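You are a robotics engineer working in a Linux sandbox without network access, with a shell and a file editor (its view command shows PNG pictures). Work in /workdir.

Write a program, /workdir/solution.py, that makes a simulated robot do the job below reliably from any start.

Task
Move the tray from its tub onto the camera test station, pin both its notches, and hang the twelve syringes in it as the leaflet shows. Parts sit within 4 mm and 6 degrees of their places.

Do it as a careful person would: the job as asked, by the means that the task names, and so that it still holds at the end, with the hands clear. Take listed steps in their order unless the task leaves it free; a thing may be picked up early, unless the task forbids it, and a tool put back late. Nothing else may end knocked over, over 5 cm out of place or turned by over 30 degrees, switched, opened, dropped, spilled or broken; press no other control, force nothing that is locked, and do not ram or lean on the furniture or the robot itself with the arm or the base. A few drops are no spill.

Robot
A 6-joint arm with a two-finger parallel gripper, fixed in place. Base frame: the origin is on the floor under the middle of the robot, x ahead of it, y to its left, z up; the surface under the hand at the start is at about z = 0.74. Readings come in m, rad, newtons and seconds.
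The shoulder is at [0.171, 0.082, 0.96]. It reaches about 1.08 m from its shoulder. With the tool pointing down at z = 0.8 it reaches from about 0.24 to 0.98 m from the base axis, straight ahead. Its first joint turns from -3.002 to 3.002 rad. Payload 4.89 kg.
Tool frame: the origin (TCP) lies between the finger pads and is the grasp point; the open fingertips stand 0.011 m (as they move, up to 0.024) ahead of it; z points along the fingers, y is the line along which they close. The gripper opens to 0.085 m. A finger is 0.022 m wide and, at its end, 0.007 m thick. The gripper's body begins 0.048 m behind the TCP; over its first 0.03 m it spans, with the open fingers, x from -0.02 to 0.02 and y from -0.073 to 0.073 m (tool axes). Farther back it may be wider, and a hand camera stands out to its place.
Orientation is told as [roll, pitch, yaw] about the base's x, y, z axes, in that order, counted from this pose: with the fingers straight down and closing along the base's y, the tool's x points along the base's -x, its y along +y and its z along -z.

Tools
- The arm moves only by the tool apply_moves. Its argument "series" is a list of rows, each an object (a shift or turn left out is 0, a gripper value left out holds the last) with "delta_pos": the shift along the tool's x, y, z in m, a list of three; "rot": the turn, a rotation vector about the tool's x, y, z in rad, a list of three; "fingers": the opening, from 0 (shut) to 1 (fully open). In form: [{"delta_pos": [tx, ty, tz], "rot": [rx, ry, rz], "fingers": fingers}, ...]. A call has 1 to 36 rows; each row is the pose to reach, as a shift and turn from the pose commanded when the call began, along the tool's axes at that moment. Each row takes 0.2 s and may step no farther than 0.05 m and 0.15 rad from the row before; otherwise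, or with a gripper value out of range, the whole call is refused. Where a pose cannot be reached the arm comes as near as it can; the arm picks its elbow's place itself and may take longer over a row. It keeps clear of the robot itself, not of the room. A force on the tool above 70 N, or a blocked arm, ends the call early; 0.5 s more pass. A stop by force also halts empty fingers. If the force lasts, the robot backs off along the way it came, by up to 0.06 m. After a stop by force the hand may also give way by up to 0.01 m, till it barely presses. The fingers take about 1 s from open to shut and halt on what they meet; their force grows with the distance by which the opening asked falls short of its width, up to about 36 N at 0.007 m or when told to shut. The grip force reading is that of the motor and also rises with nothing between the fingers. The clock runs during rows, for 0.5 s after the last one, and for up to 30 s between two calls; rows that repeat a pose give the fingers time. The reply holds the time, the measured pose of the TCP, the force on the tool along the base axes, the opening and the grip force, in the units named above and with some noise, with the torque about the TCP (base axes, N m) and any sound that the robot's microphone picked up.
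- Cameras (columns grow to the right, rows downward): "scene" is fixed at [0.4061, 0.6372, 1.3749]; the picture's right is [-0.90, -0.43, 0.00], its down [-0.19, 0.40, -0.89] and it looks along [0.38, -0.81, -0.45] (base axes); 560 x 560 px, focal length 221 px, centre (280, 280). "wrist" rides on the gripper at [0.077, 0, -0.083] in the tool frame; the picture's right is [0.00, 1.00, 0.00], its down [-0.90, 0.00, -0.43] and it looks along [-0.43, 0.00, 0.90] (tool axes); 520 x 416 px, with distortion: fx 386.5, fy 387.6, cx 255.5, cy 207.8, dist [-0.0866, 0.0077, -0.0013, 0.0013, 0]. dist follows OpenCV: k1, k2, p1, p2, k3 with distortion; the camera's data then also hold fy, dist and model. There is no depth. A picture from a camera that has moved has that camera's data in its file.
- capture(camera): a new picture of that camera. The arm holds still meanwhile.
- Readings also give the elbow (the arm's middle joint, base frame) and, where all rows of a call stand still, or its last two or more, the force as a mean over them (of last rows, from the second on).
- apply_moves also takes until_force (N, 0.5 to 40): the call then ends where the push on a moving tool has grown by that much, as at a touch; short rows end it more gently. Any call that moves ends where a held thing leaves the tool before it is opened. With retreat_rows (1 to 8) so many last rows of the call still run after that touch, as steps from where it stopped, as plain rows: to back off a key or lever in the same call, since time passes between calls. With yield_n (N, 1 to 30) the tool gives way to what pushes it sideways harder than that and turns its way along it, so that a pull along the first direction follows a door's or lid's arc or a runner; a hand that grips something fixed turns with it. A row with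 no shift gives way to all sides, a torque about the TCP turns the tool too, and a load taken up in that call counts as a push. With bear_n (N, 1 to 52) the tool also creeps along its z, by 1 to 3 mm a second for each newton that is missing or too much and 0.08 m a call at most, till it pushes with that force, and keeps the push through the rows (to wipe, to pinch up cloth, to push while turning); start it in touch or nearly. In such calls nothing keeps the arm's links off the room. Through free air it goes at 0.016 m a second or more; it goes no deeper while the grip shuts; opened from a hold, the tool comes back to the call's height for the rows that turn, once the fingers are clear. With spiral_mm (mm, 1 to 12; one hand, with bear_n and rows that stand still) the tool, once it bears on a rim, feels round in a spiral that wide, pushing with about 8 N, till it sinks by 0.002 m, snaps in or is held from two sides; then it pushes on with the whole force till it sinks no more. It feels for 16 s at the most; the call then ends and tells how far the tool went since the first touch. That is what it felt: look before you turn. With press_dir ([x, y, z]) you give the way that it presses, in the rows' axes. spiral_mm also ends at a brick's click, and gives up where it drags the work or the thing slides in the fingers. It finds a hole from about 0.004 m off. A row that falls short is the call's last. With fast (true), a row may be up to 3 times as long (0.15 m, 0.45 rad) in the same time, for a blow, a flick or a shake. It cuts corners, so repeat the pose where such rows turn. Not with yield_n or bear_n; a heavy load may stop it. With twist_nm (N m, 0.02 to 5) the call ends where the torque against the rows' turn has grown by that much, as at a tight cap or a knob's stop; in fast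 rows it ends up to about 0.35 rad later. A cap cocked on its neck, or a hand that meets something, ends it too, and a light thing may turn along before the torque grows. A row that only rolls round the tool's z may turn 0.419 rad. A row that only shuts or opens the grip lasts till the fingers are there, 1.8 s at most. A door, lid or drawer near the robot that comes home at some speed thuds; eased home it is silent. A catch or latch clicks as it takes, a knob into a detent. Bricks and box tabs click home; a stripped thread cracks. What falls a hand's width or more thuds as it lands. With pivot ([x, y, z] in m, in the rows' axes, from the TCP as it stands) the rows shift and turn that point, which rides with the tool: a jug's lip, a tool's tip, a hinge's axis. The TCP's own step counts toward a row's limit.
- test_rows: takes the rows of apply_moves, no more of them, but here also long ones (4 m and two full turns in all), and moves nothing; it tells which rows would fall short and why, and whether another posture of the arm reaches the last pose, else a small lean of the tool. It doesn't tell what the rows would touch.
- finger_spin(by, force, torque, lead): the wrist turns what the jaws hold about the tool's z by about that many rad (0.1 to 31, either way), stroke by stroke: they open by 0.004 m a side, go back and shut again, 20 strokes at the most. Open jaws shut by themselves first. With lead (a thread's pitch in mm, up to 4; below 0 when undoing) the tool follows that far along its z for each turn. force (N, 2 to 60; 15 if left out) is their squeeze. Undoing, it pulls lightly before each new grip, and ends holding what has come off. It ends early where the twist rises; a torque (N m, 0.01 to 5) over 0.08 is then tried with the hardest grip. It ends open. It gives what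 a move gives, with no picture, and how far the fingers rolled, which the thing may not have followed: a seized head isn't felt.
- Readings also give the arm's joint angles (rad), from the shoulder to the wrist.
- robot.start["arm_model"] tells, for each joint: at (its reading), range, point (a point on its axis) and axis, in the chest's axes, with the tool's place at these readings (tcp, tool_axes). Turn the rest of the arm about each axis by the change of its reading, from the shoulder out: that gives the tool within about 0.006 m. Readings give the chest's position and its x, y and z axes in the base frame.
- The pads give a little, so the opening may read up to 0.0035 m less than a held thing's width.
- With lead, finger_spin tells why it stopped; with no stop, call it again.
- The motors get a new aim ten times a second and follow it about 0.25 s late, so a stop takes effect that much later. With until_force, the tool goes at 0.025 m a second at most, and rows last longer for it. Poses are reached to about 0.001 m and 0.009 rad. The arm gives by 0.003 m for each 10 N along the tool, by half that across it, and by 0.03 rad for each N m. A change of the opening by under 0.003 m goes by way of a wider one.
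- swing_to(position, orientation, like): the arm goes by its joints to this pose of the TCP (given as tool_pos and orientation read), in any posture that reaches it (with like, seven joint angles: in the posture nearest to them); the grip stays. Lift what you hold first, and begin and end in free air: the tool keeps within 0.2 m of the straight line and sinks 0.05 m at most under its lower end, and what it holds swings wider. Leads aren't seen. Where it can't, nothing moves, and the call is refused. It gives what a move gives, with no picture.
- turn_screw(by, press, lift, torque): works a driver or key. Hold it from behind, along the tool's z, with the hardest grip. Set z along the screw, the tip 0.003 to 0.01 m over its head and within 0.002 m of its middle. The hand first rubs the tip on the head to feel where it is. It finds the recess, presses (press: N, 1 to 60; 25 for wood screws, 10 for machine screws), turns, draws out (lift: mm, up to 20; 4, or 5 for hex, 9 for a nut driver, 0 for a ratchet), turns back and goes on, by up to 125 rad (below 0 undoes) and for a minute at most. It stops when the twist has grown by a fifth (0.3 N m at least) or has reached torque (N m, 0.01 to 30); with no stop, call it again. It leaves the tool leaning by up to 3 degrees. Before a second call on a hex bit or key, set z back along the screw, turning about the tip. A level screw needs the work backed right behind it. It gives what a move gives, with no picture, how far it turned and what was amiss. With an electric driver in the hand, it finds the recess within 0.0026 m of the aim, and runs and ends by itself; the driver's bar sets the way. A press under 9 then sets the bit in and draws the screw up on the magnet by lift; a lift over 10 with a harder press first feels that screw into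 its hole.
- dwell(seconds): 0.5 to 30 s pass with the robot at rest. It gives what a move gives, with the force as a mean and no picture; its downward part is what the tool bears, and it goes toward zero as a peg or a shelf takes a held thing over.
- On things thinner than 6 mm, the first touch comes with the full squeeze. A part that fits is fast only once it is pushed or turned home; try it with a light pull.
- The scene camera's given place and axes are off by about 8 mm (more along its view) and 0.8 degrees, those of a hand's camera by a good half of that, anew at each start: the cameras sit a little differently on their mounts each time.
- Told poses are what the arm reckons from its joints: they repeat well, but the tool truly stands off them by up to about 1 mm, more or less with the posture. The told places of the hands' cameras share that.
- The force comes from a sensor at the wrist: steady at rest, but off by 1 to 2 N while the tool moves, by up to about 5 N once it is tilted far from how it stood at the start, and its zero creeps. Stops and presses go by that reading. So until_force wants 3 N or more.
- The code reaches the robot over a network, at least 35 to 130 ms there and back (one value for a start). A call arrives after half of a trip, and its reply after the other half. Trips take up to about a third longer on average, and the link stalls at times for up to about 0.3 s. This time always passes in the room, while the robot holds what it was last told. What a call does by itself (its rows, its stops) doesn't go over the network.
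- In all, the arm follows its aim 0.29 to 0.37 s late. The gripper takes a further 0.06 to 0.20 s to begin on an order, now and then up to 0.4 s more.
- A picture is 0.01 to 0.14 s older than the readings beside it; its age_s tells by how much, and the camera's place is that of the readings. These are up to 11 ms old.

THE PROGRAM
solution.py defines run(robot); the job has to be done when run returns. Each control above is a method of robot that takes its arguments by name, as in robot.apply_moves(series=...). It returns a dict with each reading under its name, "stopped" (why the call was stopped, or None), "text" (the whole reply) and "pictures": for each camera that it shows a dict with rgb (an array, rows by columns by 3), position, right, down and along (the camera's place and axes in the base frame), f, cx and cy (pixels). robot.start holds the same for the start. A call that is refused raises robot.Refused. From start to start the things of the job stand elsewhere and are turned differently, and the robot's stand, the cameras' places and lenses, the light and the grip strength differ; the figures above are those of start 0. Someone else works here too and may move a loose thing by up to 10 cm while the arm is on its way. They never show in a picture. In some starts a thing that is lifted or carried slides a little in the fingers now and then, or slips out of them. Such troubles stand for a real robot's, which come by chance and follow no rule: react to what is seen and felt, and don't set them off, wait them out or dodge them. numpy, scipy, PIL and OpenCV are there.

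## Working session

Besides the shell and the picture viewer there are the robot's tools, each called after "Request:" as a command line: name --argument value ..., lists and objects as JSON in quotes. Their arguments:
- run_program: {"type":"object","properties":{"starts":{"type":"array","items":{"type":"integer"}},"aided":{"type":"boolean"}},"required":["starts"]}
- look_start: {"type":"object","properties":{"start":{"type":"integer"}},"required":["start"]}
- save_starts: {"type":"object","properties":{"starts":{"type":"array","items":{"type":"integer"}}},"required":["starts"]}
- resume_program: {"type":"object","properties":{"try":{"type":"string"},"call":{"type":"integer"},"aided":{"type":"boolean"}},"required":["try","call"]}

Start 0 reads:
t: 0.0
tool_pos: [0.4474, -0.2973, 1.0967]
orientation: [0.0, 0.002, 0.002]
force: [0.0, 0.0, 0.0]
moment: [0.0, 0.0, 0.0]
width: 0.0852
finger_force: 0.1
joint angles: [-0.932, -0.045, 0.0, 1.733, 1.686, 1.573, -0.934]
elbow: [0.0539, 0.02, 1.3849]
chest position: [-0.0001, 0.0002, 0.9599]
chest axes: [[1.0, 0.0, 0.0], [0.0, 1.0, 0.0], [0.0, 0.0, 1.0]]
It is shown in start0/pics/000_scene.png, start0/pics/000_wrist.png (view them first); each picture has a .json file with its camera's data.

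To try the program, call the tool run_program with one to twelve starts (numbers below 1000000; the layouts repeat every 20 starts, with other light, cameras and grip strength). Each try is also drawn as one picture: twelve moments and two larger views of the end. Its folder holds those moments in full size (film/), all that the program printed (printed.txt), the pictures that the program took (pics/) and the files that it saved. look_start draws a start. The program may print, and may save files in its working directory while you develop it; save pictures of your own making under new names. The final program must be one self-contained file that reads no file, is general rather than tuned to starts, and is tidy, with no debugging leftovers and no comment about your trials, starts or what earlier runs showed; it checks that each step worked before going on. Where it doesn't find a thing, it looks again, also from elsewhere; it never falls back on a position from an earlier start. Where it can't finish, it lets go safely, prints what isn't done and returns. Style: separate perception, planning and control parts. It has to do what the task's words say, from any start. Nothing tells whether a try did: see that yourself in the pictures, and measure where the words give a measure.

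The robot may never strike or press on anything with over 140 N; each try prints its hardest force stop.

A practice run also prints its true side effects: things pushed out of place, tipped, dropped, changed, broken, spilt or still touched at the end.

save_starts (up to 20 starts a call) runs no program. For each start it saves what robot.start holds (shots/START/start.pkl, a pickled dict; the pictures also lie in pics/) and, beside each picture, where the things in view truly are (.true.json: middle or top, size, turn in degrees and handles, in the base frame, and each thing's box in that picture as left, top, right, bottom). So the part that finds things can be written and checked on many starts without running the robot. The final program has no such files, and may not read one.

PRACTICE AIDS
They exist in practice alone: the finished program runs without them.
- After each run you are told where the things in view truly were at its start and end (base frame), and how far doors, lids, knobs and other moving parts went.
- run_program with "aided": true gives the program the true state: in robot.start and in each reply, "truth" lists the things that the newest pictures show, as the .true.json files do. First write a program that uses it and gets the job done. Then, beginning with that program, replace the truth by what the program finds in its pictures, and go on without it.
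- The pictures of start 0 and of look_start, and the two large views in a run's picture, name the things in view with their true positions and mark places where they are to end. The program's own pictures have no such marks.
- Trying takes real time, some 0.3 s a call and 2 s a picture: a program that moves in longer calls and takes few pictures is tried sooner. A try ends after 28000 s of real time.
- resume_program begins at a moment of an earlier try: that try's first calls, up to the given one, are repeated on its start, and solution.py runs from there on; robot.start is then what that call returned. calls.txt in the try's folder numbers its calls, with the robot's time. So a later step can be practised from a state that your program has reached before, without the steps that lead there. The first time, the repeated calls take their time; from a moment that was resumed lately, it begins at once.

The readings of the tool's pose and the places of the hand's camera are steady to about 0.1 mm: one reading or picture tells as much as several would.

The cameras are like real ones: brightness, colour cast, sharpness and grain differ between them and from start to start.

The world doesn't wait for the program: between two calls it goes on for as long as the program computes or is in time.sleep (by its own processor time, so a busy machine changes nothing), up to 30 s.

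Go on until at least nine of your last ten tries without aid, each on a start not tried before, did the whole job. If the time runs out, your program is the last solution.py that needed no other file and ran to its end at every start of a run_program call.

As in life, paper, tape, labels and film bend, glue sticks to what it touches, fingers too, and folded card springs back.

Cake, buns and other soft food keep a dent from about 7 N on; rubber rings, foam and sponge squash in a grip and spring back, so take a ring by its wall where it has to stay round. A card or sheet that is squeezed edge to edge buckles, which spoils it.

```bash
cd /workdir; ls -laR . | head -50; cat start0/pics/*.json; nproc; free -g; python3 -c "import cv2, numpy, scipy; print(cv2.__version__, numpy.__version__, scipy.__version__)"
```

```text
.:
total 16
drwxr-xr-x  4 agent agent 4096 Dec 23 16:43 .
drwxr-xr-x 22 root  root  4096 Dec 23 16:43 ..
drwxr-xr-x  2 agent agent 4096 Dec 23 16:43 pics
drwxr-xr-x  3 agent agent 4096 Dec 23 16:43 start0

./pics:
total 8
drwxr-xr-x 2 agent agent 4096 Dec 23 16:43 .
drwxr-xr-x 4 agent agent 4096 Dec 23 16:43 ..

./start0:
total 12
drwxr-xr-x 3 agent agent 4096 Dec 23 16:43 .
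drwxr-xr-x 4 agent agent 4096 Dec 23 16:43 ..
drwxr-xr-x 2 agent agent 4096 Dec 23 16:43 pics

./start0/pics:
total 748
drwxr-xr-x 2 agent agent   4096 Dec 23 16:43 .
drwxr-xr-x 3 agent agent   4096 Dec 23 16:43 ..
-rw-r--r-- 1 agent agent    199 Jan  1  1970 000_scene.json
-rw-r--r-- 1 agent agent 413769 Jan  1  1970 000_scene.png
-rw-r--r-- 1 agent agent    275 Jan  1  1970 000_wrist.json
-rw-r--r-- 1 agent agent 329428 Jan  1  1970 000_wrist.png
{"position": [0.4061, 0.6372, 1.3749], "right": [-0.9038, -0.4279, 0.0], "down": [-0.1909, 0.4033, -0.8949], "along": [0.3829, -0.8089, -0.4462], "f": 221.0, "cx": 280.0, "cy": 280.0, "age_s": 0.042}{"position": [0.3703, -0.2978, 1.1801], "right": [-0.0015, 1.0, 0.0003], "down": [0.9043, 0.0013, 0.4269], "along": [0.4269, 0.0009, -0.9043], "f": 386.5, "cx": 255.5, "cy": 207.8, "fy": 387.6, "dist": [-0.0866, 0.0077, -0.0013, 0.0013, 0], "model": "radial", "age_s": 0.028}2
               total        used        free      shared  buff/cache   available
Mem:               3           0           3           0           0           3
Swap:              0           0           0
4.12.0 2.3.5 1.16.1
```

View /workdir/start0/pics/000_scene.png

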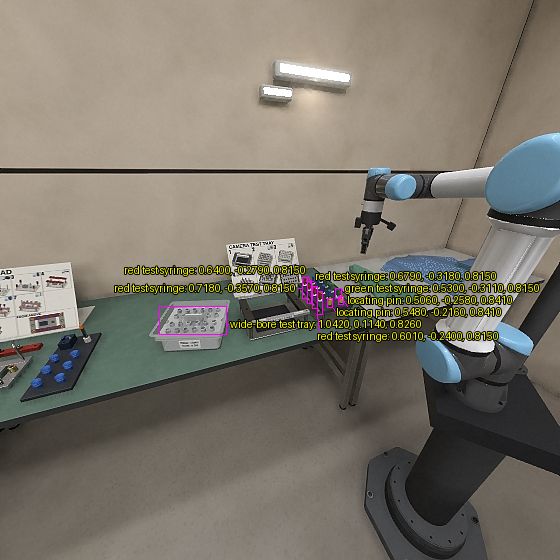

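View /workdir/start0/pics/000_wrist.png

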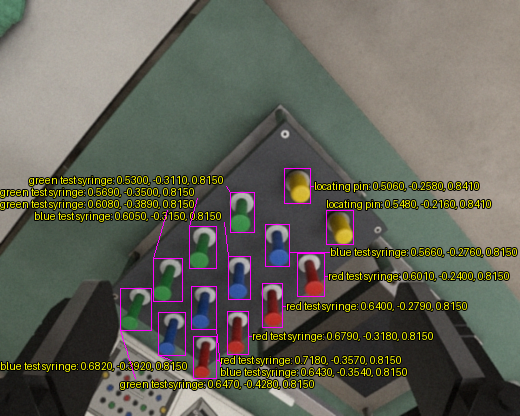

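Request:
save_starts --starts '[0,1,2,3,4,5,6,7,8,9,10,11,12,13,14,15,16,17,18,19]'

```text
shots/0: start.pkl, pics/000_scene.true.json, pics/000_wrist.true.json
shots/1: start.pkl, pics/000_scene.true.json, pics/000_wrist.true.json
shots/2: start.pkl, pics/000_scene.true.json, pics/000_wrist.true.json
shots/3: start.pkl, pics/000_scene.true.json, pics/000_wrist.true.json
shots/4: start.pkl, pics/000_scene.true.json, pics/000_wrist.true.json
shots/5: start.pkl, pics/000_scene.true.json, pics/000_wrist.true.json
shots/6: start.pkl, pics/000_scene.true.json, pics/000_wrist.true.json
shots/7: start.pkl, pics/000_scene.true.json, pics/000_wrist.true.json
shots/8: start.pkl, pics/000_scene.true.json, pics/000_wrist.true.json
shots/9: start.pkl, pics/000_scene.true.json, pics/000_wrist.true.json
shots/10: start.pkl, pics/000_scene.true.json, pics/000_wrist.true.json
shots/11: start.pkl, pics/000_scene.true.json, pics/000_wrist.true.json
shots/12: start.pkl, pics/000_scene.true.json, pics/000_wrist.true.json
shots/13: start.pkl, pics/000_scene.true.json, pics/000_wrist.true.json
shots/14: start.pkl, pics/000_scene.true.json, pics/000_wrist.true.json
shots/15: start.pkl, pics/000_scene.true.json, pics/000_wrist.true.json
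shots/16: start.pkl, pics/000_scene.true.json, pics/000_wrist.true.json
shots/17: start.pkl, pics/000_scene.true.json, pics/000_wrist.true.json
shots/18: start.pkl, pics/000_scene.true.json, pics/000_wrist.true.json
shots/19: start.pkl, pics/000_scene.true.json, pics/000_wrist.true.json
```

Request:
look_start --start 1

```text
t: 0.0
tool_pos: [0.4146, -0.454, 1.1024]
orientation: [0.0, 0.0, 0.0]
force: [0.0, 0.0, 0.0]
moment: [0.0, 0.0, 0.0]
width: 0.0853
finger_force: 0.1
joint angles: [-1.143, 0.164, 0.0, 1.496, 1.66, 1.571, -1.141]
elbow: [0.0949, -0.0602, 1.3791]
chest position: [0.0, 0.0002, 0.9601]
chest axes: [[1.0, 0.0, 0.0], [0.0, 1.0, 0.0], [0.0, 0.0, 1.0]]
pictures: runs/002_start1/pics/000_scene.png, runs/002_start1/pics/000_wrist.png
```

```bash
cd /workdir; ls -R shots/0 runs; cat shots/0/pics/000_scene.true.json; echo; cat shots/0/pics/000_wrist.true.json; python3 -c "
import pickle
s=pickle.load(open('shots/0/start.pkl','rb'))
for k,v in s.items():
    if k=='pictures':
        for c,p in v.items(): print(c,{a:(b.shape if a=='rgb' else b) for a,b in p.items()})
    else: print(k,v)
"
```

```text
runs:
002_start1

runs/002_start1:
pics

runs/002_start1/pics:
000_scene.json
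000_scene.png
000_wrist.json
000_wrist.png

shots/0:
pics
start.pkl

shots/0/pics:
000_scene.json
000_scene.png
000_scene.true.json
000_wrist.json
000_wrist.png
000_wrist.true.json
{"time_s": 0.0, "things": [{"name": "wide-bore test tray", "centre": [1.042, 0.114, 0.826], "size": [0.24, 0.212, 0.04], "yaw": -151.0, "tilt": 0, "foot_top_z": [0.806, 0.846], "box": [159, 306, 226, 334]}, {"name": "locating pin", "centre": [0.548, -0.216, 0.841], "size": [0.023, 0.023, 0.058], "yaw": 45.0, "tilt": 0, "foot_top_z": [0.812, 0.87], "box": [327, 298, 332, 307]}, {"name": "locating pin", "centre": [0.506, -0.258, 0.841], "size": [0.023, 0.023, 0.058], "yaw": 45.0, "tilt": 0, "foot_top_z": [0.812, 0.87], "box": [338, 296, 343, 304]}, {"name": "red test syringe", "centre": [0.718, -0.357, 0.815], "size": [0.023, 0.023, 0.124], "yaw": 45.0, "tilt": 0, "foot_top_z": [0.753, 0.877], "box": [302, 277, 307, 298]}, {"name": "red test syringe", "centre": [0.679, -0.318, 0.815], "size": [0.023, 0.023, 0.124], "yaw": 45.0, "tilt": 0, "foot_top_z": [0.753, 0.877], "box": [307, 281, 311, 303]}, {"name": "red test syringe", "centre": [0.64, -0.279, 0.815], "size": [0.023, 0.023, 0.124], "yaw": 45.0, "tilt": 0, "foot_top_z": [0.753, 0.877], "box": [312, 286, 317, 308]}, {"name": "red test syringe", "centre": [0.601, -0.24, 0.815], "size": [0.023, 0.023, 0.124], "yaw": 45.0, "tilt": 0, "foot_top_z": [0.753, 0.877], "box": [317, 291, 322, 314]}, {"name": "blue test syringe", "centre": [0.682, -0.392, 0.815], "size": [0.023, 0.023, 0.124], "yaw": 45.0, "tilt": 0, "foot_top_z": [0.753, 0.877]}, {"name": "blue test syringe", "centre": [0.643, -0.354, 0.815], "size": [0.023, 0.023, 0.124], "yaw": 45.0, "tilt": 0, "foot_top_z": [0.753, 0.877]}, {"name": "blue test syringe", "centre": [0.605, -0.315, 0.815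], "size": [0.023, 0.023, 0.124], "yaw": 45.0, "tilt": 0, "foot_top_z": [0.753, 0.877]}, {"name": "blue test syringe", "centre": [0.566, -0.276, 0.815], "size": [0.023, 0.023, 0.124], "yaw": 45.0, "tilt": 0, "foot_top_z": [0.753, 0.877]}, {"name": "green test syringe", "centre": [0.647, -0.428, 0.815], "size": [0.023, 0.023, 0.124], "yaw": 45.0, "tilt": 0, "foot_top_z": [0.753, 0.877]}, {"name": "green test syringe", "centre": [0.608, -0.389, 0.815], "size": [0.023, 0.023, 0.124], "yaw": 45.0, "tilt": 0, "foot_top_z": [0.753, 0.877]}, {"name": "green test syringe", "centre": [0.569, -0.35, 0.815], "size": [0.023, 0.023, 0.124], "yaw": 45.0, "tilt": 0, "foot_top_z": [0.753, 0.877]}, {"name": "green test syringe", "centre": [0.53, -0.311, 0.815], "size": [0.023, 0.023, 0.124], "yaw": 45.0, "tilt": 0, "foot_top_z": [0.753, 0.877], "box": [335, 288, 341, 298]}]}
{"time_s": 0.0, "things": [{"name": "wide-bore test tray", "centre": [1.042, 0.114, 0.826], "size": [0.24, 0.212, 0.04], "yaw": -151.0, "tilt": 0, "foot_top_z": [0.806, 0.846]}, {"name": "locating pin", "centre": [0.548, -0.216, 0.841], "size": [0.023, 0.023, 0.058], "yaw": 45.0, "tilt": 0, "foot_top_z": [0.812, 0.87], "box": [326, 210, 353, 244]}, {"name": "locating pin", "centre": [0.506, -0.258, 0.841], "size": [0.023, 0.023, 0.058], "yaw": 45.0, "tilt": 0, "foot_top_z": [0.812, 0.87], "box": [284, 168, 310, 203]}, {"name": "red test syringe", "centre": [0.718, -0.357, 0.815], "size": [0.023, 0.023, 0.124], "yaw": 45.0, "tilt": 0, "foot_top_z": [0.753, 0.877], "box": [193, 336, 216, 378]}, {"name": "red test syringe", "centre": [0.679, -0.318, 0.815], "size": [0.023, 0.023, 0.124], "yaw": 45.0, "tilt": 0, "foot_top_z": [0.753, 0.877], "box": [227, 311, 248, 354]}, {"name": "red test syringe", "centre": [0.64, -0.279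, 0.815], "size": [0.023, 0.023, 0.124], "yaw": 45.0, "tilt": 0, "foot_top_z": [0.753, 0.877], "box": [262, 283, 282, 327]}, {"name": "red test syringe", "centre": [0.601, -0.24, 0.815], "size": [0.023, 0.023, 0.124], "yaw": 45.0, "tilt": 0, "foot_top_z": [0.753, 0.877], "box": [297, 253, 324, 296]}, {"name": "blue test syringe", "centre": [0.682, -0.392, 0.815], "size": [0.023, 0.023, 0.124], "yaw": 45.0, "tilt": 0, "foot_top_z": [0.753, 0.877], "box": [158, 312, 185, 355]}, {"name": "blue test syringe", "centre": [0.643, -0.354, 0.815], "size": [0.023, 0.023, 0.124], "yaw": 45.0, "tilt": 0, "foot_top_z": [0.753, 0.877], "box": [191, 286, 216, 329]}, {"name": "blue test syringe", "centre": [0.605, -0.315, 0.815], "size": [0.023, 0.023, 0.124], "yaw": 45.0, "tilt": 0, "foot_top_z": [0.753, 0.877], "box": [228, 256, 250, 299]}, {"name": "blue test syringe", "centre": [0.566, -0.276, 0.815], "size": [0.023, 0.023, 0.124], "yaw": 45.0, "tilt": 0, "foot_top_z": [0.753, 0.877], "box": [265, 224, 289, 266]}, {"name": "green test syringe", "centre": [0.647, -0.428, 0.815], "size": [0.023, 0.023, 0.124], "yaw": 45.0, "tilt": 0, "foot_top_z": [0.753, 0.877], "box": [120, 288, 151, 330]}, {"name": "green test syringe", "centre": [0.608, -0.389, 0.815], "size": [0.023, 0.023, 0.124], "yaw": 45.0, "tilt": 0, "foot_top_z": [0.753, 0.877], "box": [153, 258, 182, 301]}, {"name": "green test syringe", "centre": [0.569, -0.35, 0.815], "size": [0.023, 0.023, 0.124], "yaw": 45.0, "tilt": 0, "foot_top_z": [0.753, 0.877], "box": [189, 226, 216, 268]}, {"name": "green test syringe", "centre": [0.53, -0.311, 0.815], "size": [0.023, 0.023, 0.124], "yaw": 45.0, "tilt": 0, "foot_top_z": [0.753, 0.877], "box": [230, 192, 254, 232]}]}stopped None
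text t: 0.0
tool_pos: [0.4474, -0.2973, 1.0967]
orientation: [0.0, 0.002, 0.002]
force: [0.0, 0.0, 0.0]
moment: [0.0, 0.0, 0.0]
width: 0.0852
finger_force: 0.1
joint angles: [-0.932, -0.045, 0.0, 1.733, 1.686, 1.573, -0.934]
elbow: [0.0539, 0.02, 1.3849]
chest position: [-0.0001, 0.0002, 0.9599]
chest axes: [[1.0, 0.0, 0.0], [0.0, 1.0, 0.0], [0.0, 0.0, 1.0]]
t 0.0
tool_pos [0.4474, -0.2973, 1.0967]
orientation [0.0, 0.002, 0.002]
force [0.0, 0.0, 0.0]
moment [0.0, 0.0, 0.0]
width 0.0852
finger_force 0.1
joint angles [-0.932, -0.045, 0.0, 1.733, 1.686, 1.573, -0.934]
elbow [0.0539, 0.02, 1.3849]
chest position [-0.0001, 0.0002, 0.9599]
chest axes [[1.0, 0.0, 0.0], [0.0, 1.0, 0.0], [0.0, 0.0, 1.0]]
scene {'position': array([0.4061, 0.6372, 1.3749]), 'right': array([-0.9038, -0.4279,  0.    ]), 'down': array([-0.1909,  0.4033, -0.8949]), 'along': array([ 0.3829, -0.8089, -0.4462]), 'f': 221.0, 'cx': 280.0, 'cy': 280.0, 'age_s': 0.042, 'rgb': (560, 560, 3)}
wrist {'position': array([ 0.3703, -0.2978,  1.1801]), 'right': array([-1.5e-03,  1.0e+00,  3.0e-04]), 'down': array([0.9043, 0.0013, 0.4269]), 'along': array([ 4.269e-01,  9.000e-04, -9.043e-01]), 'f': 386.5, 'cx': 255.5, 'cy': 207.8, 'fy': 387.6, 'dist': array([-0.0866,  0.0077, -0.0013,  0.0013,  0.    ]), 'model': 'radial', 'age_s': 0.028, 'rgb': (416, 520, 3)}
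arm_model {'at': [-0.93148, -0.04538, 0.0, 1.73276, 1.68616, 1.57202, -0.93358], 'range': [[-2.96706, 2.96706], [-1.65806, 1.95477], [0.0, 0.0], [0.03491, 2.86234], [-1.15192, 4.76475], [-2.96706, 2.96706], [-3.05433, 3.05433]], 'point': [[0.06, 0.0, 0.0], [0.1707, 0.0823, 0.0], [0.1707, 0.0823, 0.0], [0.0541, 0.0196, 0.4246], [0.2864, -0.2928, 0.379], [0.3884, -0.217, 0.379], [0.4478, -0.2972, 0.2788]], 'axis': [[0.0, 0.0, 1.0], [0.8025, 0.5967, 0.0], [0.0, 0.0, 0.0], [0.8025, 0.5967, 0.0], [-0.8025, -0.5967, 0.0], [-0.5967, 0.8025, 0.0012], [-0.0017, 0.0003, -1.0]], 'slides': [False, False, False, False, False, False, False], 'tcp': [0.4476, -0.2972, 0.1368], 'tool_axes': [[-1.0, -0.0022, 0.0017], [-0.0022, 1.0, 0.0003], [-0.0017, 0.0003, -1.0]]}
```

View /workdir/runs/002_start1/pics/000_scene.png

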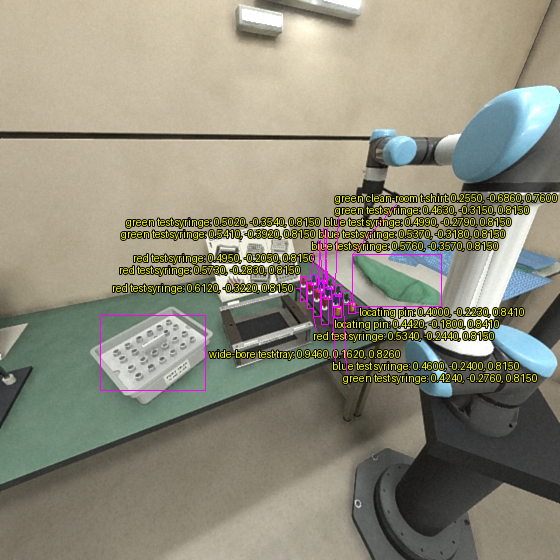

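View /workdir/runs/002_start1/pics/000_wrist.png

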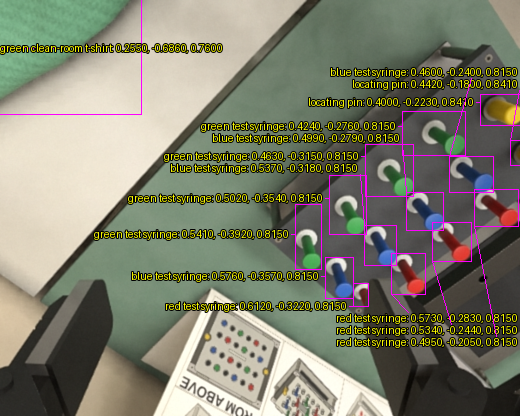

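```bash
cd /workdir; mkdir -p tmp; python3 -c "
import pickle,json,numpy as np,cv2
sc=[];wr=[]
for i in range(20):
    s=pickle.load(open(f'shots/{i}/start.pkl','rb'))
    t=json.load(open(f'shots/{i}/pics/000_scene.true.json'))['things']+json.load(open(f'shots/{i}/pics/000_wrist.true.json'))['things']
    seen=set();out=[]
    for x in t:
        k=(x['name'],tuple(x['centre']))
        if k in seen: continue
        seen.add(k)
        if 'syringe' in x['name']: continue
        out.append((x['name'],x['centre'],x['yaw']))
    p=s['pictures']
    print(i,s['tool_pos'],s['orientation'],'scene',p['scene']['position'],p['scene']['f'],p['scene']['rgb'].shape,'wr',p['wrist']['f'],p['wrist']['rgb'].shape, s['arm_model']['point'][1], s['chest position'])
    print('    ',out, sorted(set(x['name'] for x in t if 'syringe' in x['name'])))
    sc.append(cv2.resize(p['scene']['rgb'],(400,400)));wr.append(cv2.resize(p['wrist']['rgb'],(400,320)))
m=lambda L:np.vstack([np.hstack(L[r*5:r*5+5]) for r in range(4)])[...,::-1]
cv2.imwrite('tmp/sc.png',m(sc));cv2.imwrite('tmp/wr.png',m(wr))
"
```

```text
0 [0.4474, -0.2973, 1.0967] [0.0, 0.002, 0.002] scene [0.4061 0.6372 1.3749] 221.0 (560, 560, 3) wr 386.5 (416, 520, 3) [0.1707, 0.0823, 0.0] [-0.0001, 0.0002, 0.9599]
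     [('wide-bore test tray', [1.042, 0.114, 0.826], -151.0), ('locating pin', [0.548, -0.216, 0.841], 45.0), ('locating pin', [0.506, -0.258, 0.841], 45.0)] ['blue test syringe', 'green test syringe', 'red test syringe']Traceback (most recent call last):
  File "<string>", line 13, in <module>
    out.append((x['name'],x['centre'],x['yaw']))
                                      ~^^^^^^^
KeyError: 'yaw'
```

View /workdir/tmp/sc.png

```text
The path /workdir/tmp/sc.png does not exist. Please provide a valid path.
```

View /workdir/tmp/wr.png

```text
The path /workdir/tmp/wr.png does not exist. Please provide a valid path.
```

```bash
cd /workdir; mkdir -p tmp; python3 -c "
import pickle,json,numpy as np,cv2
sc=[];wr=[]
for i in range(20):
    s=pickle.load(open(f'shots/{i}/start.pkl','rb'))
    t=json.load(open(f'shots/{i}/pics/000_scene.true.json'))['things']+json.load(open(f'shots/{i}/pics/000_wrist.true.json'))['things']
    seen=set();out=[]
    for x in t:
        k=(x['name'],tuple(x.get('centre',x.get('top',[]))))
        if k in seen: continue
        seen.add(k)
        if 'syringe' in x['name']: continue
        out.append((x['name'],k[1],x.get('yaw')))
    p=s['pictures']
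    print(i,s['tool_pos'],s['orientation'],'scene',p['scene']['position'],p['scene']['f'],p['scene']['rgb'].shape,'wr',p['wrist']['f'],p['wrist']['rgb'].shape, s['arm_model']['point'][1], s['chest position'])
    print('    ',out, sorted(set(x['name'] for x in t if 'syringe' in x['name'])))
    sc.append(cv2.resize(p['scene']['rgb'],(400,400)));wr.append(cv2.resize(p['wrist']['rgb'],(400,320)))
m=lambda L:np.vstack([np.hstack(L[r*5:r*5+5]) for r in range(4)])[...,::-1]
cv2.imwrite('tmp/sc.png',m(sc));cv2.imwrite('tmp/wr.png',m(wr))
"
```

```text
0 [0.4474, -0.2973, 1.0967] [0.0, 0.002, 0.002] scene [0.4061 0.6372 1.3749] 221.0 (560, 560, 3) wr 386.5 (416, 520, 3) [0.1707, 0.0823, 0.0] [-0.0001, 0.0002, 0.9599]
     [('wide-bore test tray', (1.042, 0.114, 0.826), -151.0), ('locating pin', (0.548, -0.216, 0.841), 45.0), ('locating pin', (0.506, -0.258, 0.841), 45.0)] ['blue test syringe', 'green test syringe', 'red test syringe']
1 [0.4146, -0.454, 1.1024] [0.0, 0.0, 0.0] scene [0.4031 0.4916 1.3766] 232.8 (560, 560, 3) wr 386.5 (416, 520, 3) [0.1855, 0.0573, 0.0] [0.0, 0.0002, 0.9601]
     [('wide-bore test tray', (0.946, 0.162, 0.826), -105.0), ('locating pin', (0.442, -0.18, 0.841), 45.0), ('locating pin', (0.4, -0.223, 0.841), 45.0), ('green clean-room t-shirt', (0.255, -0.686, 0.76), None)] ['blue test syringe', 'green test syringe', 'red test syringe']
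2 [0.4222, -0.3963, 1.0504] [0.002, 0.0, 0.0] scene [0.0572 0.6426 1.3803] 258.8 (560, 560, 3) wr 386.5 (416, 520, 3) [0.1819, 0.0647, 0.0] [-0.0001, -0.0002, 0.9602]
     [('wide-bore test tray', (0.98, -0.095, 0.826), -135.0), ('locating pin', (0.477, -0.357, 0.841), 45.0), ('locating pin', (0.435, -0.4, 0.841), 45.0)] ['blue test syringe', 'green test syringe', 'red test syringe']
3 [0.4917, 0.2054, 1.1214] [0.0, -0.002, 0.0] scene [0.226  0.6433 1.3766] 225.3 (560, 560, 3) wr 386.5 (416, 520, 3) [0.038, 0.1362, 0.0] [-0.0, -0.0, 0.96]
     [('wide-bore test tray', (0.974, 0.125, 0.826), -150.0), ('locating pin', (0.442, -0.18, 0.841), 45.0), ('locating pin', (0.4, -0.223, 0.841), 45.0)] ['blue test syringe', 'green test syringe', 'red test syringe']
4 [0.4715, -0.3897, 1.0722] [0.0, -0.002, -0.002] scene [0.2236 0.6407 1.3787] 236.4 (560, 560, 3) wr 386.5 (416, 520, 3) [0.1759, 0.0749, 0.0] [0.0, -0.0001, 0.9598]
     [('wide-bore test tray', (0.925, 0.099, 0.826), -132.0), ('locating pin', (0.407, -0.216, 0.841), 45.0), ('locating pin', (0.364, -0.258, 0.841), 45.0)] ['blue test syringe', 'green test syringe', 'red test syringe']
5 [0.3013, -0.5569, 1.0241] [0.0, 0.0, 0.0] scene [0.4044 0.6412 1.3785] 215.1 (560, 560, 3) wr 386.5 (416, 520, 3) [0.1956, 0.0256, 0.0] [0.0001, 0.0001, 0.9601]
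     [('wide-bore test tray', (0.988, 0.048, 0.826), -132.0), ('locating pin', (0.477, -0.286, 0.841), 45.0), ('locating pin', (0.435, -0.329, 0.841), 45.0), ('green clean-room t-shirt', (0.291, -0.792, 0.76), None)] ['blue test syringe', 'green test syringe', 'red test syringe']
6 [0.5537, -0.2641, 1.1163] [0.0, 0.0, 0.0] scene [0.055  0.6428 1.3763] 290.6 (560, 560, 3) wr 386.5 (416, 520, 3) [0.1523, 0.1026, 0.0] [-0.0, 0.0, 0.96]
     [('wide-bore test tray', (0.877, 0.065, 0.826), -143.0), ('locating pin', (0.407, -0.286, 0.841), 45.0), ('locating pin', (0.364, -0.329, 0.841), 45.0)] ['blue test syringe', 'green test syringe', 'red test syringe']
7 [0.5604, 0.147, 1.1009] [0.0, 0.0, 0.0] scene [0.058  0.644  1.3788] 250.2 (560, 560, 3) wr 386.5 (416, 520, 3) [0.0564, 0.138, 0.0] [-0.0001, 0.0002, 0.9599]
     [('wide-bore test tray', (1.053, 0.119, 0.826), -145.0), ('locating pin', (0.548, -0.216, 0.841), 45.0), ('locating pin', (0.506, -0.258, 0.841), 45.0)] ['blue test syringe', 'green test syringe', 'red test syringe']
8 [0.3668, -0.2351, 1.0462] [0.0, 0.0, 0.0] scene [0.2266 0.6428 1.3783] 218.5 (560, 560, 3) wr 386.5 (416, 520, 3) [0.1767, 0.0736, 0.0] [0.0, 0.0, 0.96]
     [('wide-bore test tray', (0.909, 0.071, 0.826), -123.0), ('locating pin', (0.407, -0.216, 0.841), 45.0), ('locating pin', (0.364, -0.258, 0.841), 45.0)] ['blue test syringe', 'green test syringe', 'red test syringe']
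9 [0.2461, -0.3885, 1.0386] [-0.001, -0.002, 0.0] scene [0.4034 0.4901 1.3775] 276.6 (560, 560, 3) wr 386.5 (416, 520, 3) [0.1968, 0.0178, 0.0] [-0.0, -0.0, 0.9602]
     [('wide-bore test tray', (0.897, 0.03, 0.826), -128.0), ('locating pin', (0.442, -0.322, 0.841), 45.0), ('locating pin', (0.4, -0.364, 0.841), 45.0)] ['blue test syringe', 'green test syringe', 'red test syringe']
10 [0.4601, -0.1403, 1.1088] [0.0, 0.0, -0.002] scene [ 0.057  -0.6442  1.3768] 248.0 (560, 560, 3) wr 386.5 (416, 520, 3) [0.1446, 0.1091, 0.0] [0.0, -0.0, 0.9601]
     [('wide-bore test tray', (0.943, 0.118, 0.826), -144.0), ('locating pin', (0.477, -0.216, 0.841), 45.0), ('locating pin', (0.435, -0.258, 0.841), 45.0)] ['blue test syringe', 'green test syringe', 'red test syringe']
11 [0.5809, -0.1299, 1.0479] [0.0, 0.0, 0.0] scene [0.2222 0.6423 1.3753] 268.6 (560, 560, 3) wr 386.5 (416, 520, 3) [0.1258, 0.1213, 0.0] [-0.0, 0.0001, 0.9598]
     [('wide-bore test tray', (1.036, -0.08, 0.826), -140.0), ('locating pin', (0.513, -0.322, 0.841), 45.0), ('locating pin', (0.47, -0.364, 0.841), 45.0)] ['blue test syringe', 'green test syringe', 'red test syringe']
12 [0.5549, 0.0783, 1.0368] [0.0, 0.0, 0.0] scene [0.2238 0.6409 1.3785] 242.0 (560, 560, 3) wr 386.5 (416, 520, 3) [0.0756, 0.1371, 0.0] [-0.0, -0.0001, 0.9601]
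     [('wide-bore test tray', (0.95, 0.086, 0.826), -144.0), ('locating pin', (0.407, -0.216, 0.841), 45.0), ('locating pin', (0.364, -0.258, 0.841), 45.0)] ['blue test syringe', 'green test syringe', 'red test syringe']
13 [0.3495, -0.3561, 1.0777] [0.0, 0.0, 0.0] scene [0.4042 0.6409 1.3788] 275.4 (560, 560, 3) wr 386.5 (416, 520, 3) [0.1879, 0.0519, 0.0] [-0.0, -0.0002, 0.96]
     [('wide-bore test tray', (1.021, 0.01, 0.826), -144.0), ('locating pin', (0.513, -0.322, 0.841), 45.0), ('locating pin', (0.47, -0.364, 0.841), 45.0)] ['blue test syringe', 'green test syringe', 'red test syringe']
14 [0.4736, -0.3322, 1.0747] [0.0, -0.004, -0.002] scene [0.0558 0.6415 1.3799] 283.3 (560, 560, 3) wr 386.5 (416, 520, 3) [0.1709, 0.0821, 0.0] [-0.0002, 0.0001, 0.9599]
     [('wide-bore test tray', (1.057, 0.082, 0.826), -132.0), ('locating pin', (0.548, -0.216, 0.841), 45.0), ('locating pin', (0.506, -0.258, 0.841), 45.0)] ['blue test syringe', 'green test syringe', 'red test syringe']
15 [0.5575, -0.0837, 1.1092] [0.0, 0.0, 0.002] scene [0.0553 0.642  1.3777] 272.6 (560, 560, 3) wr 386.5 (416, 520, 3) [0.1182, 0.1251, 0.0] [0.0, -0.0001, 0.9599]
     [('wide-bore test tray', (0.986, 0.047, 0.826), -143.0), ('locating pin', (0.442, -0.251, 0.841), 45.0), ('locating pin', (0.4, -0.293, 0.841), 45.0)] ['blue test syringe', 'green test syringe', 'red test syringe']
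16 [0.5885, 0.0205, 1.1247] [0.002, 0.0, 0.0] scene [0.4041 0.6418 1.3769] 225.2 (560, 560, 3) wr 386.5 (416, 520, 3) [0.0899, 0.1347, 0.0] [0.0, 0.0001, 0.9599]
     [('wide-bore test tray', (0.652, 0.209, 0.826), -101.0), ('locating pin', (0.49, -0.365, 0.841), 90.0), ('test tray tub', (0.652, 0.209, 0.788), -101.0)] ['blue test syringe', 'red test syringe']
17 [0.3731, -0.2399, 1.1097] [-0.002, 0.0, 0.002] scene [0.2252 0.6412 1.38  ] 279.5 (560, 560, 3) wr 386.5 (416, 520, 3) [0.1761, 0.0746, 0.0] [-0.0, 0.0, 0.96]
     [('wide-bore test tray', (0.907, -0.054, 0.826), -153.0), ('locating pin', (0.371, -0.322, 0.841), 45.0), ('locating pin', (0.329, -0.364, 0.841), 45.0)] ['blue test syringe', 'green test syringe', 'red test syringe']
18 [0.4178, -0.2888, 1.0576] [0.0, 0.0, 0.0] scene [0.2253 0.6424 1.377 ] 270.1 (560, 560, 3) wr 386.5 (416, 520, 3) [0.1742, 0.0775, 0.0] [-0.0001, 0.0, 0.9599]
     [('wide-bore test tray', (0.951, 0.112, 0.826), -139.0), ('locating pin', (0.442, -0.18, 0.841), 45.0), ('locating pin', (0.4, -0.223, 0.841), 45.0)] ['blue test syringe', 'green test syringe', 'red test syringe']
19 [0.29, -0.3716, 1.1117] [0.002, 0.0, -0.001] scene [ 0.0576 -0.6454  1.3764] 239.9 (560, 560, 3) wr 386.5 (416, 520, 3) [0.194, 0.0331, 0.0] [-0.0, 0.0, 0.96]
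     [('wide-bore test tray', (0.939, 0.004, 0.826), -113.0), ('locating pin', (0.407, -0.286, 0.841), 45.0), ('locating pin', (0.364, -0.329, 0.841), 45.0)] ['blue test syringe', 'green test syringe', 'red test syringe']
```

View /workdir/tmp/sc.png

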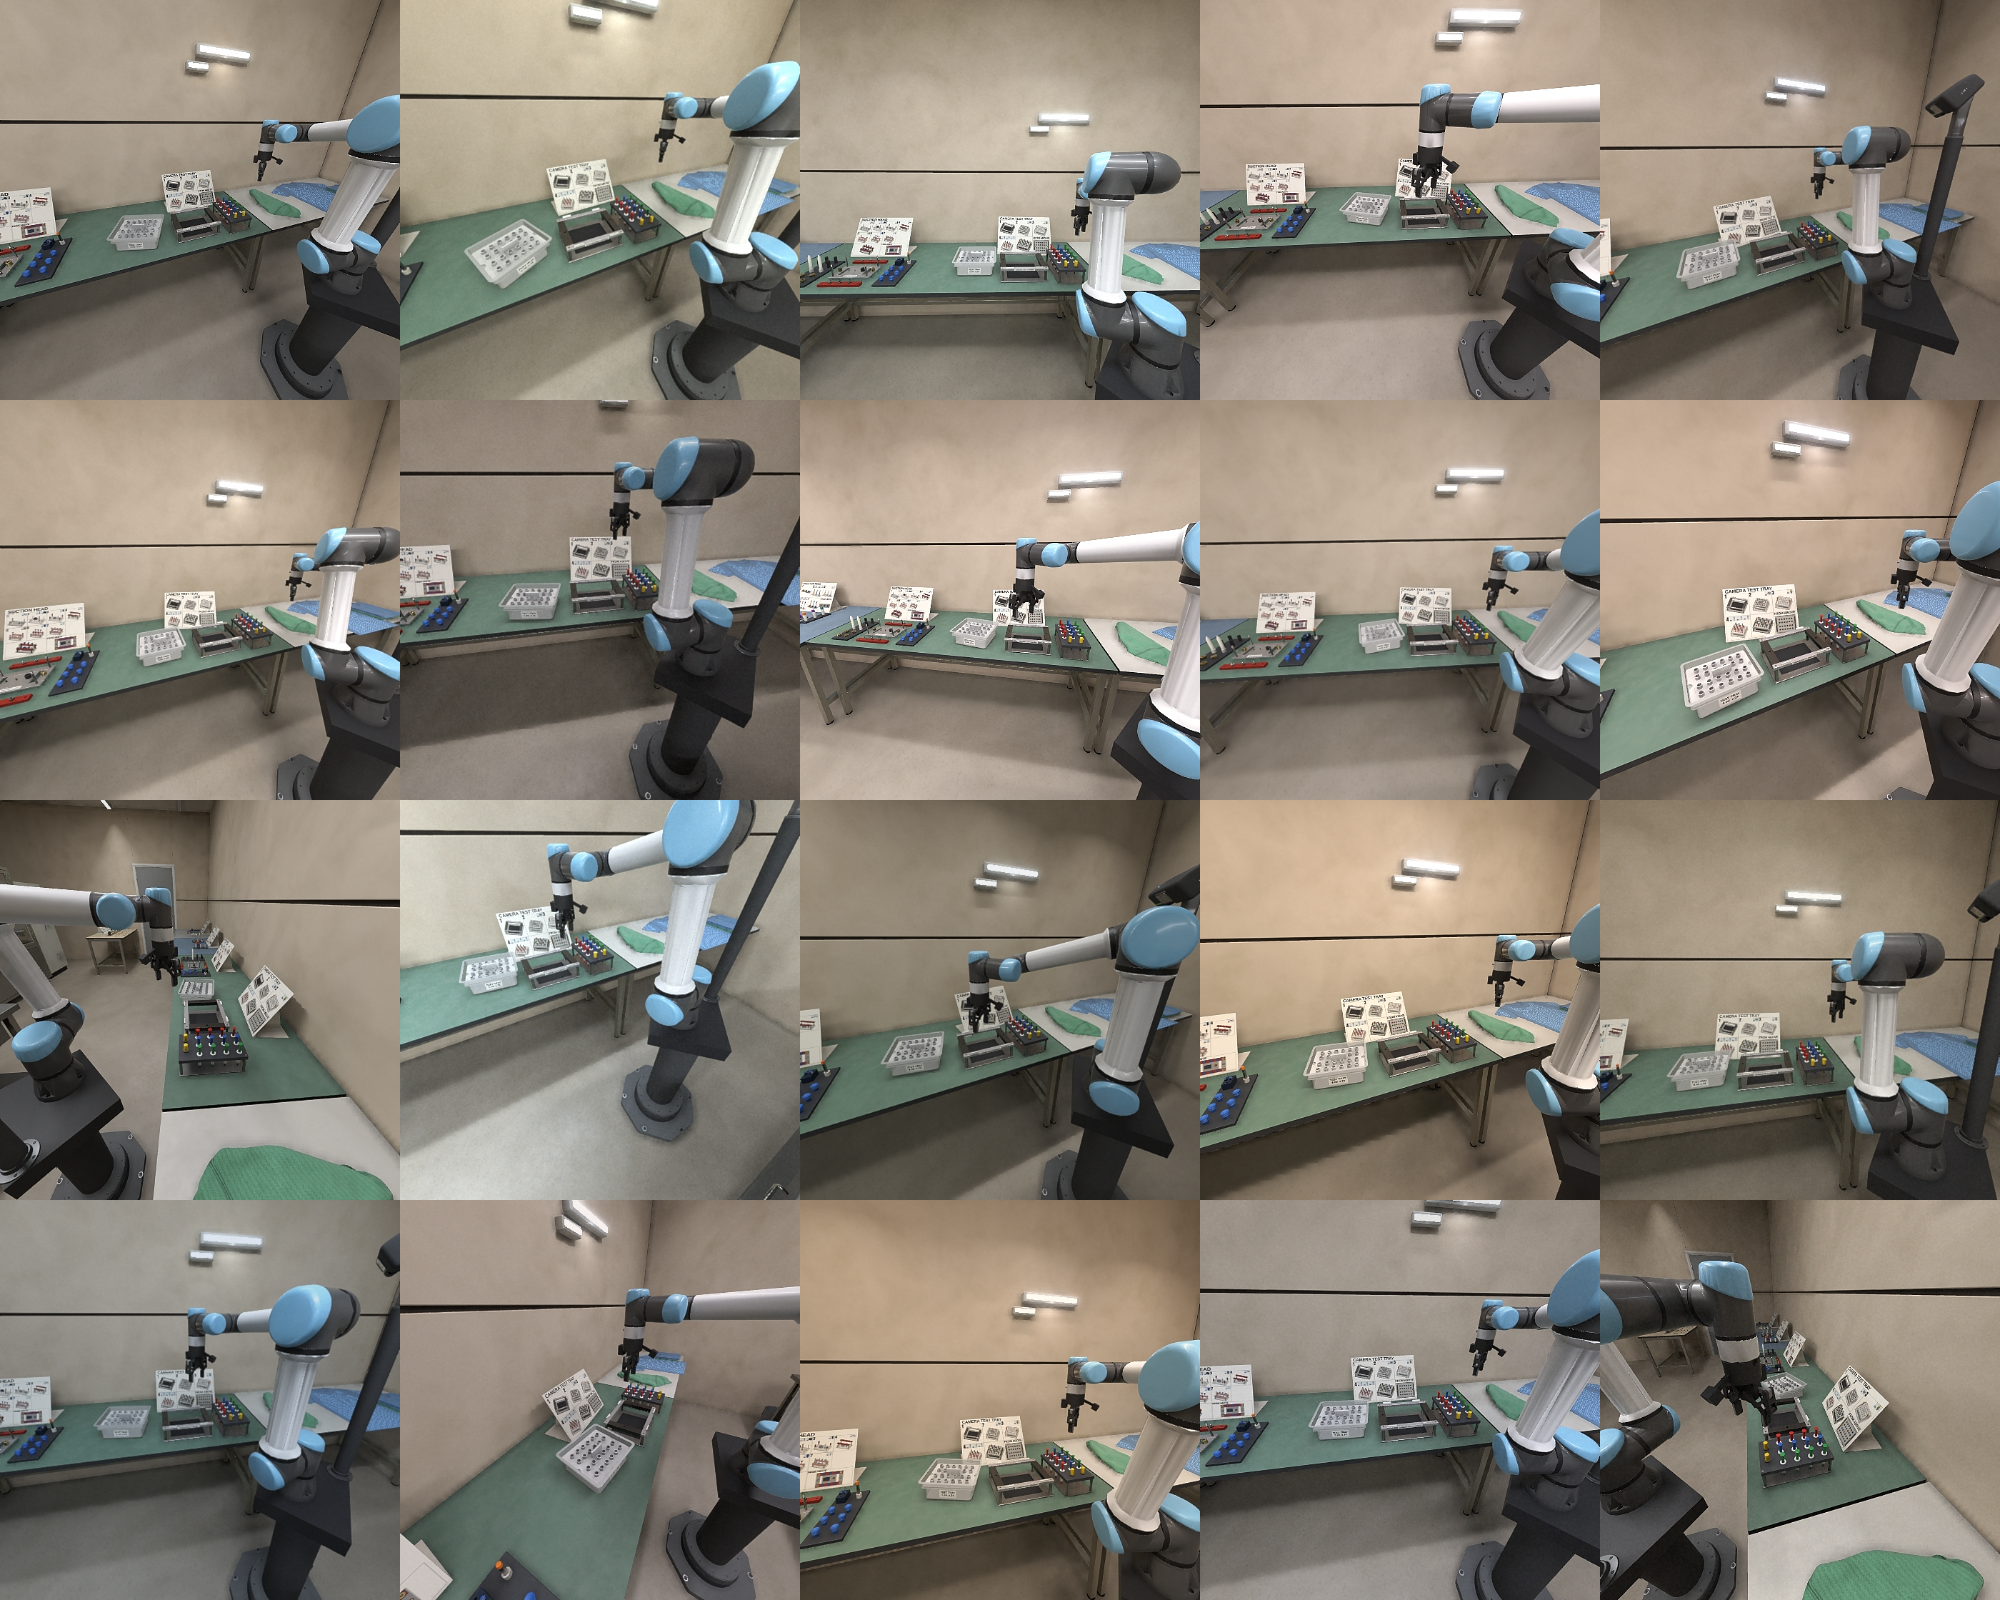

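View /workdir/tmp/wr.png

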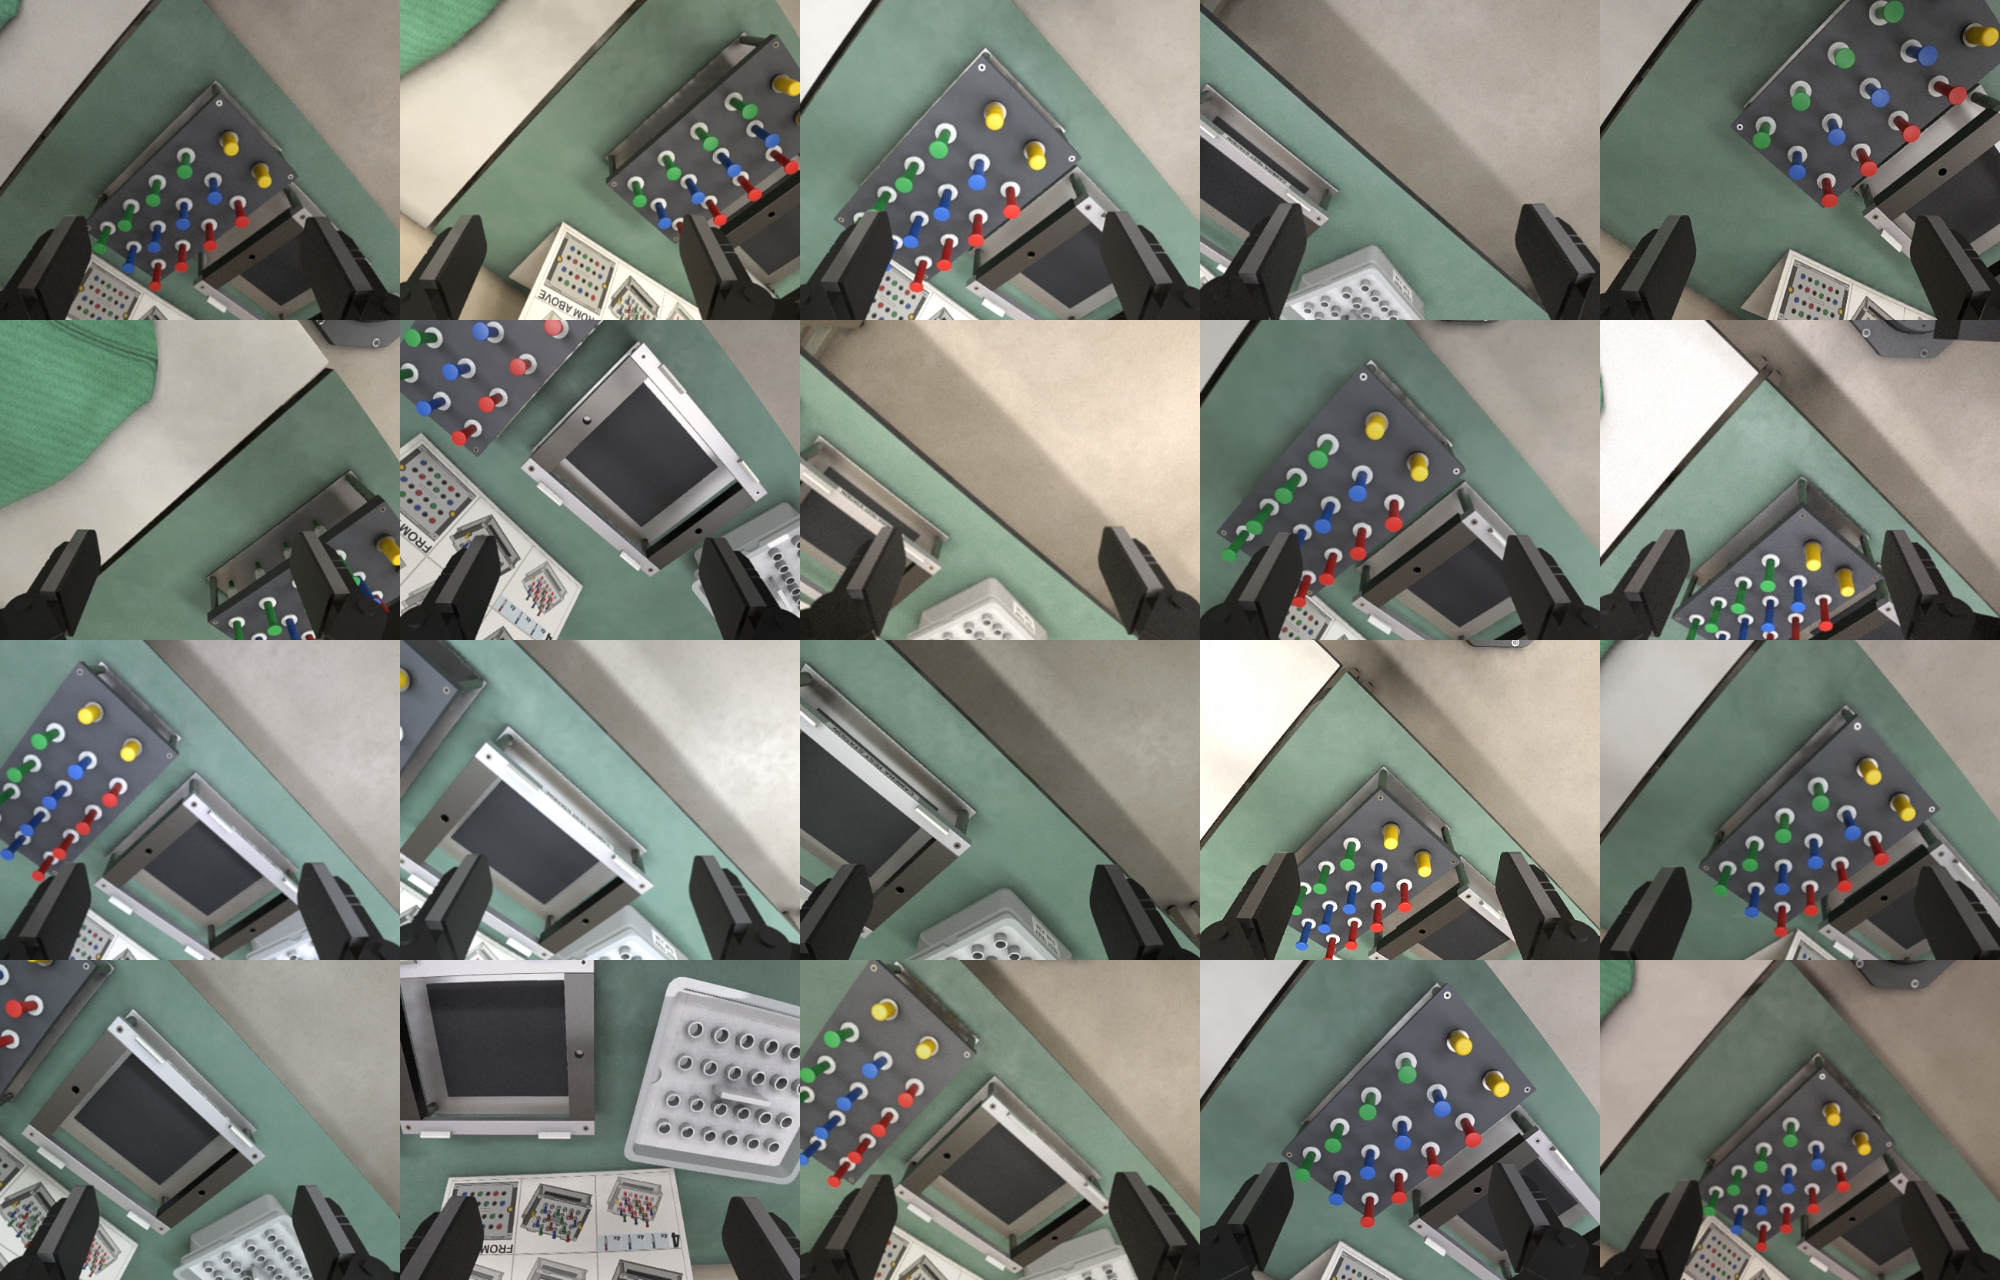

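```bash
cd /workdir; mkdir -p dev; cat > dev/base.py <<'EOF'
import numpy as np, pickle
from scipy.spatial.transform import Rotation as Rot
R0=np.diag([-1.,1,-1])
def Rof(o): return Rot.from_euler('xyz',o).as_matrix()@R0
def Rtool(yaw,pitch=0,roll=0):
    return Rot.from_euler('xyz',np.radians([roll,pitch,yaw])).as_matrix()@R0
class Arm:
    def __init__(s,robot):
        s.r=robot; s.last=robot.start; s.p=np.array(robot.start['tool_pos']); s.R=Rof(robot.start['orientation']); s.n=0
    def rows(s,p,R,step=0.04,rstep=0.12,f=None):
        d=s.R.T@(np.array(p)-s.p); rv=Rot.from_matrix(s.R.T@R).as_rotvec()
        n=int(max(1,np.ceil(np.linalg.norm(d)/step),np.ceil(np.linalg.norm(rv)/rstep)))
        n=min(n,34)
        rows=[dict(delta_pos=list(d*k/n),rot=list(rv*k/n)) for k in range(1,n+1)]
        if f is not None:
            for r in rows: r['fingers']=f
        return rows
    def go(s,p,R=None,step=0.04,f=None,hold=1,**kw):
        if R is None: R=s.R
        rows=s.rows(p,R,step,f=f); rows+= [rows[-1]]*hold
        o=s.r.apply_moves(series=rows,**kw); s.last=o
        s.p=np.array(p,float); s.R=R
        e=np.array(o['tool_pos'])-s.p; er=Rot.from_matrix(Rof(o['orientation'])@R.T).as_rotvec()
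        print('go',np.round(p,4),'err',np.round(e*1000,1),np.round(np.degrees(er),2),'F',o['force'],'w',o['width'],'stop',o['stopped'],'t',o['t'],list(o['pictures']))
        if o['stopped'] or np.linalg.norm(e)>0.004:
            print(o['text'])
            s.p=np.array(o['tool_pos']); s.R=Rof(o['orientation'])
        return o
    def cap(s,name,cam='wrist'):
        o=s.r.capture(camera=cam)
        pickle.dump(o,open(f'{name}.pkl','wb'))
        return o
CAMP=np.array([0.077,0,-0.083]); CAMA=np.array([-0.4269,0,0.9043])
def lookat(target,dist,R):
    c=np.array(target)-dist*(R@CAMA)
    return c-R@CAMP
EOF
cat dev/base.py > solution.py; cat >> solution.py <<'EOF'
def run(robot):
    a=Arm(robot)
    T=robot.start['truth']
    T=T['things'] if isinstance(T,dict) else T
    pins=np.array([t['centre'] for t in T if t['name']=='locating pin'])
    tray=[t for t in T if 'tray' in t['name']][0]
    u=np.array([1,1,0])/2**.5; v=np.array([1,-1,0])/2**.5
    pm=pins.mean(0); pm[2]=0.82
    rack=pm+v*0.11
    st=pm+v*0.09+u*0.24
    R=Rtool(-45)
    Rd=Rtool(-45,25.3)
    o=a.go(lookat(rack,0.33,Rd),Rd); print(o['text'])
    o=a.cap('rack'); print(o['text'], o.keys())
    a.go(lookat(rack,0.30,R),R); a.cap('rack2')
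    a.go(lookat(st,0.38,R),R); a.cap('st1')
    a.go(lookat(st,0.33,Rd),Rd); a.cap('st2')
    lf=st+v*0.22+np.array([0,0,0.03])
    Rl=Rtool(-45,-20)
    a.go(lookat(lf,0.36,Rl),Rl); a.cap('lf1')
    a.go(lookat(lf-u*0.07,0.27,Rl),Rl); a.cap('lf2')
    a.go(lookat(lf+u*0.07,0.27,Rl),Rl); a.cap('lf3')
    Rt=Rtool(10,-10)
    a.go(lookat(tray['centre'],0.36,Rt),Rt); a.cap('tr1')
    Rt=Rtool(29,-25)
    a.go(lookat(tray['centre'],0.30,Rt),Rt); o=a.cap('tr2')
    print(o['truth'])
EOF
```

```text
(no output)
```

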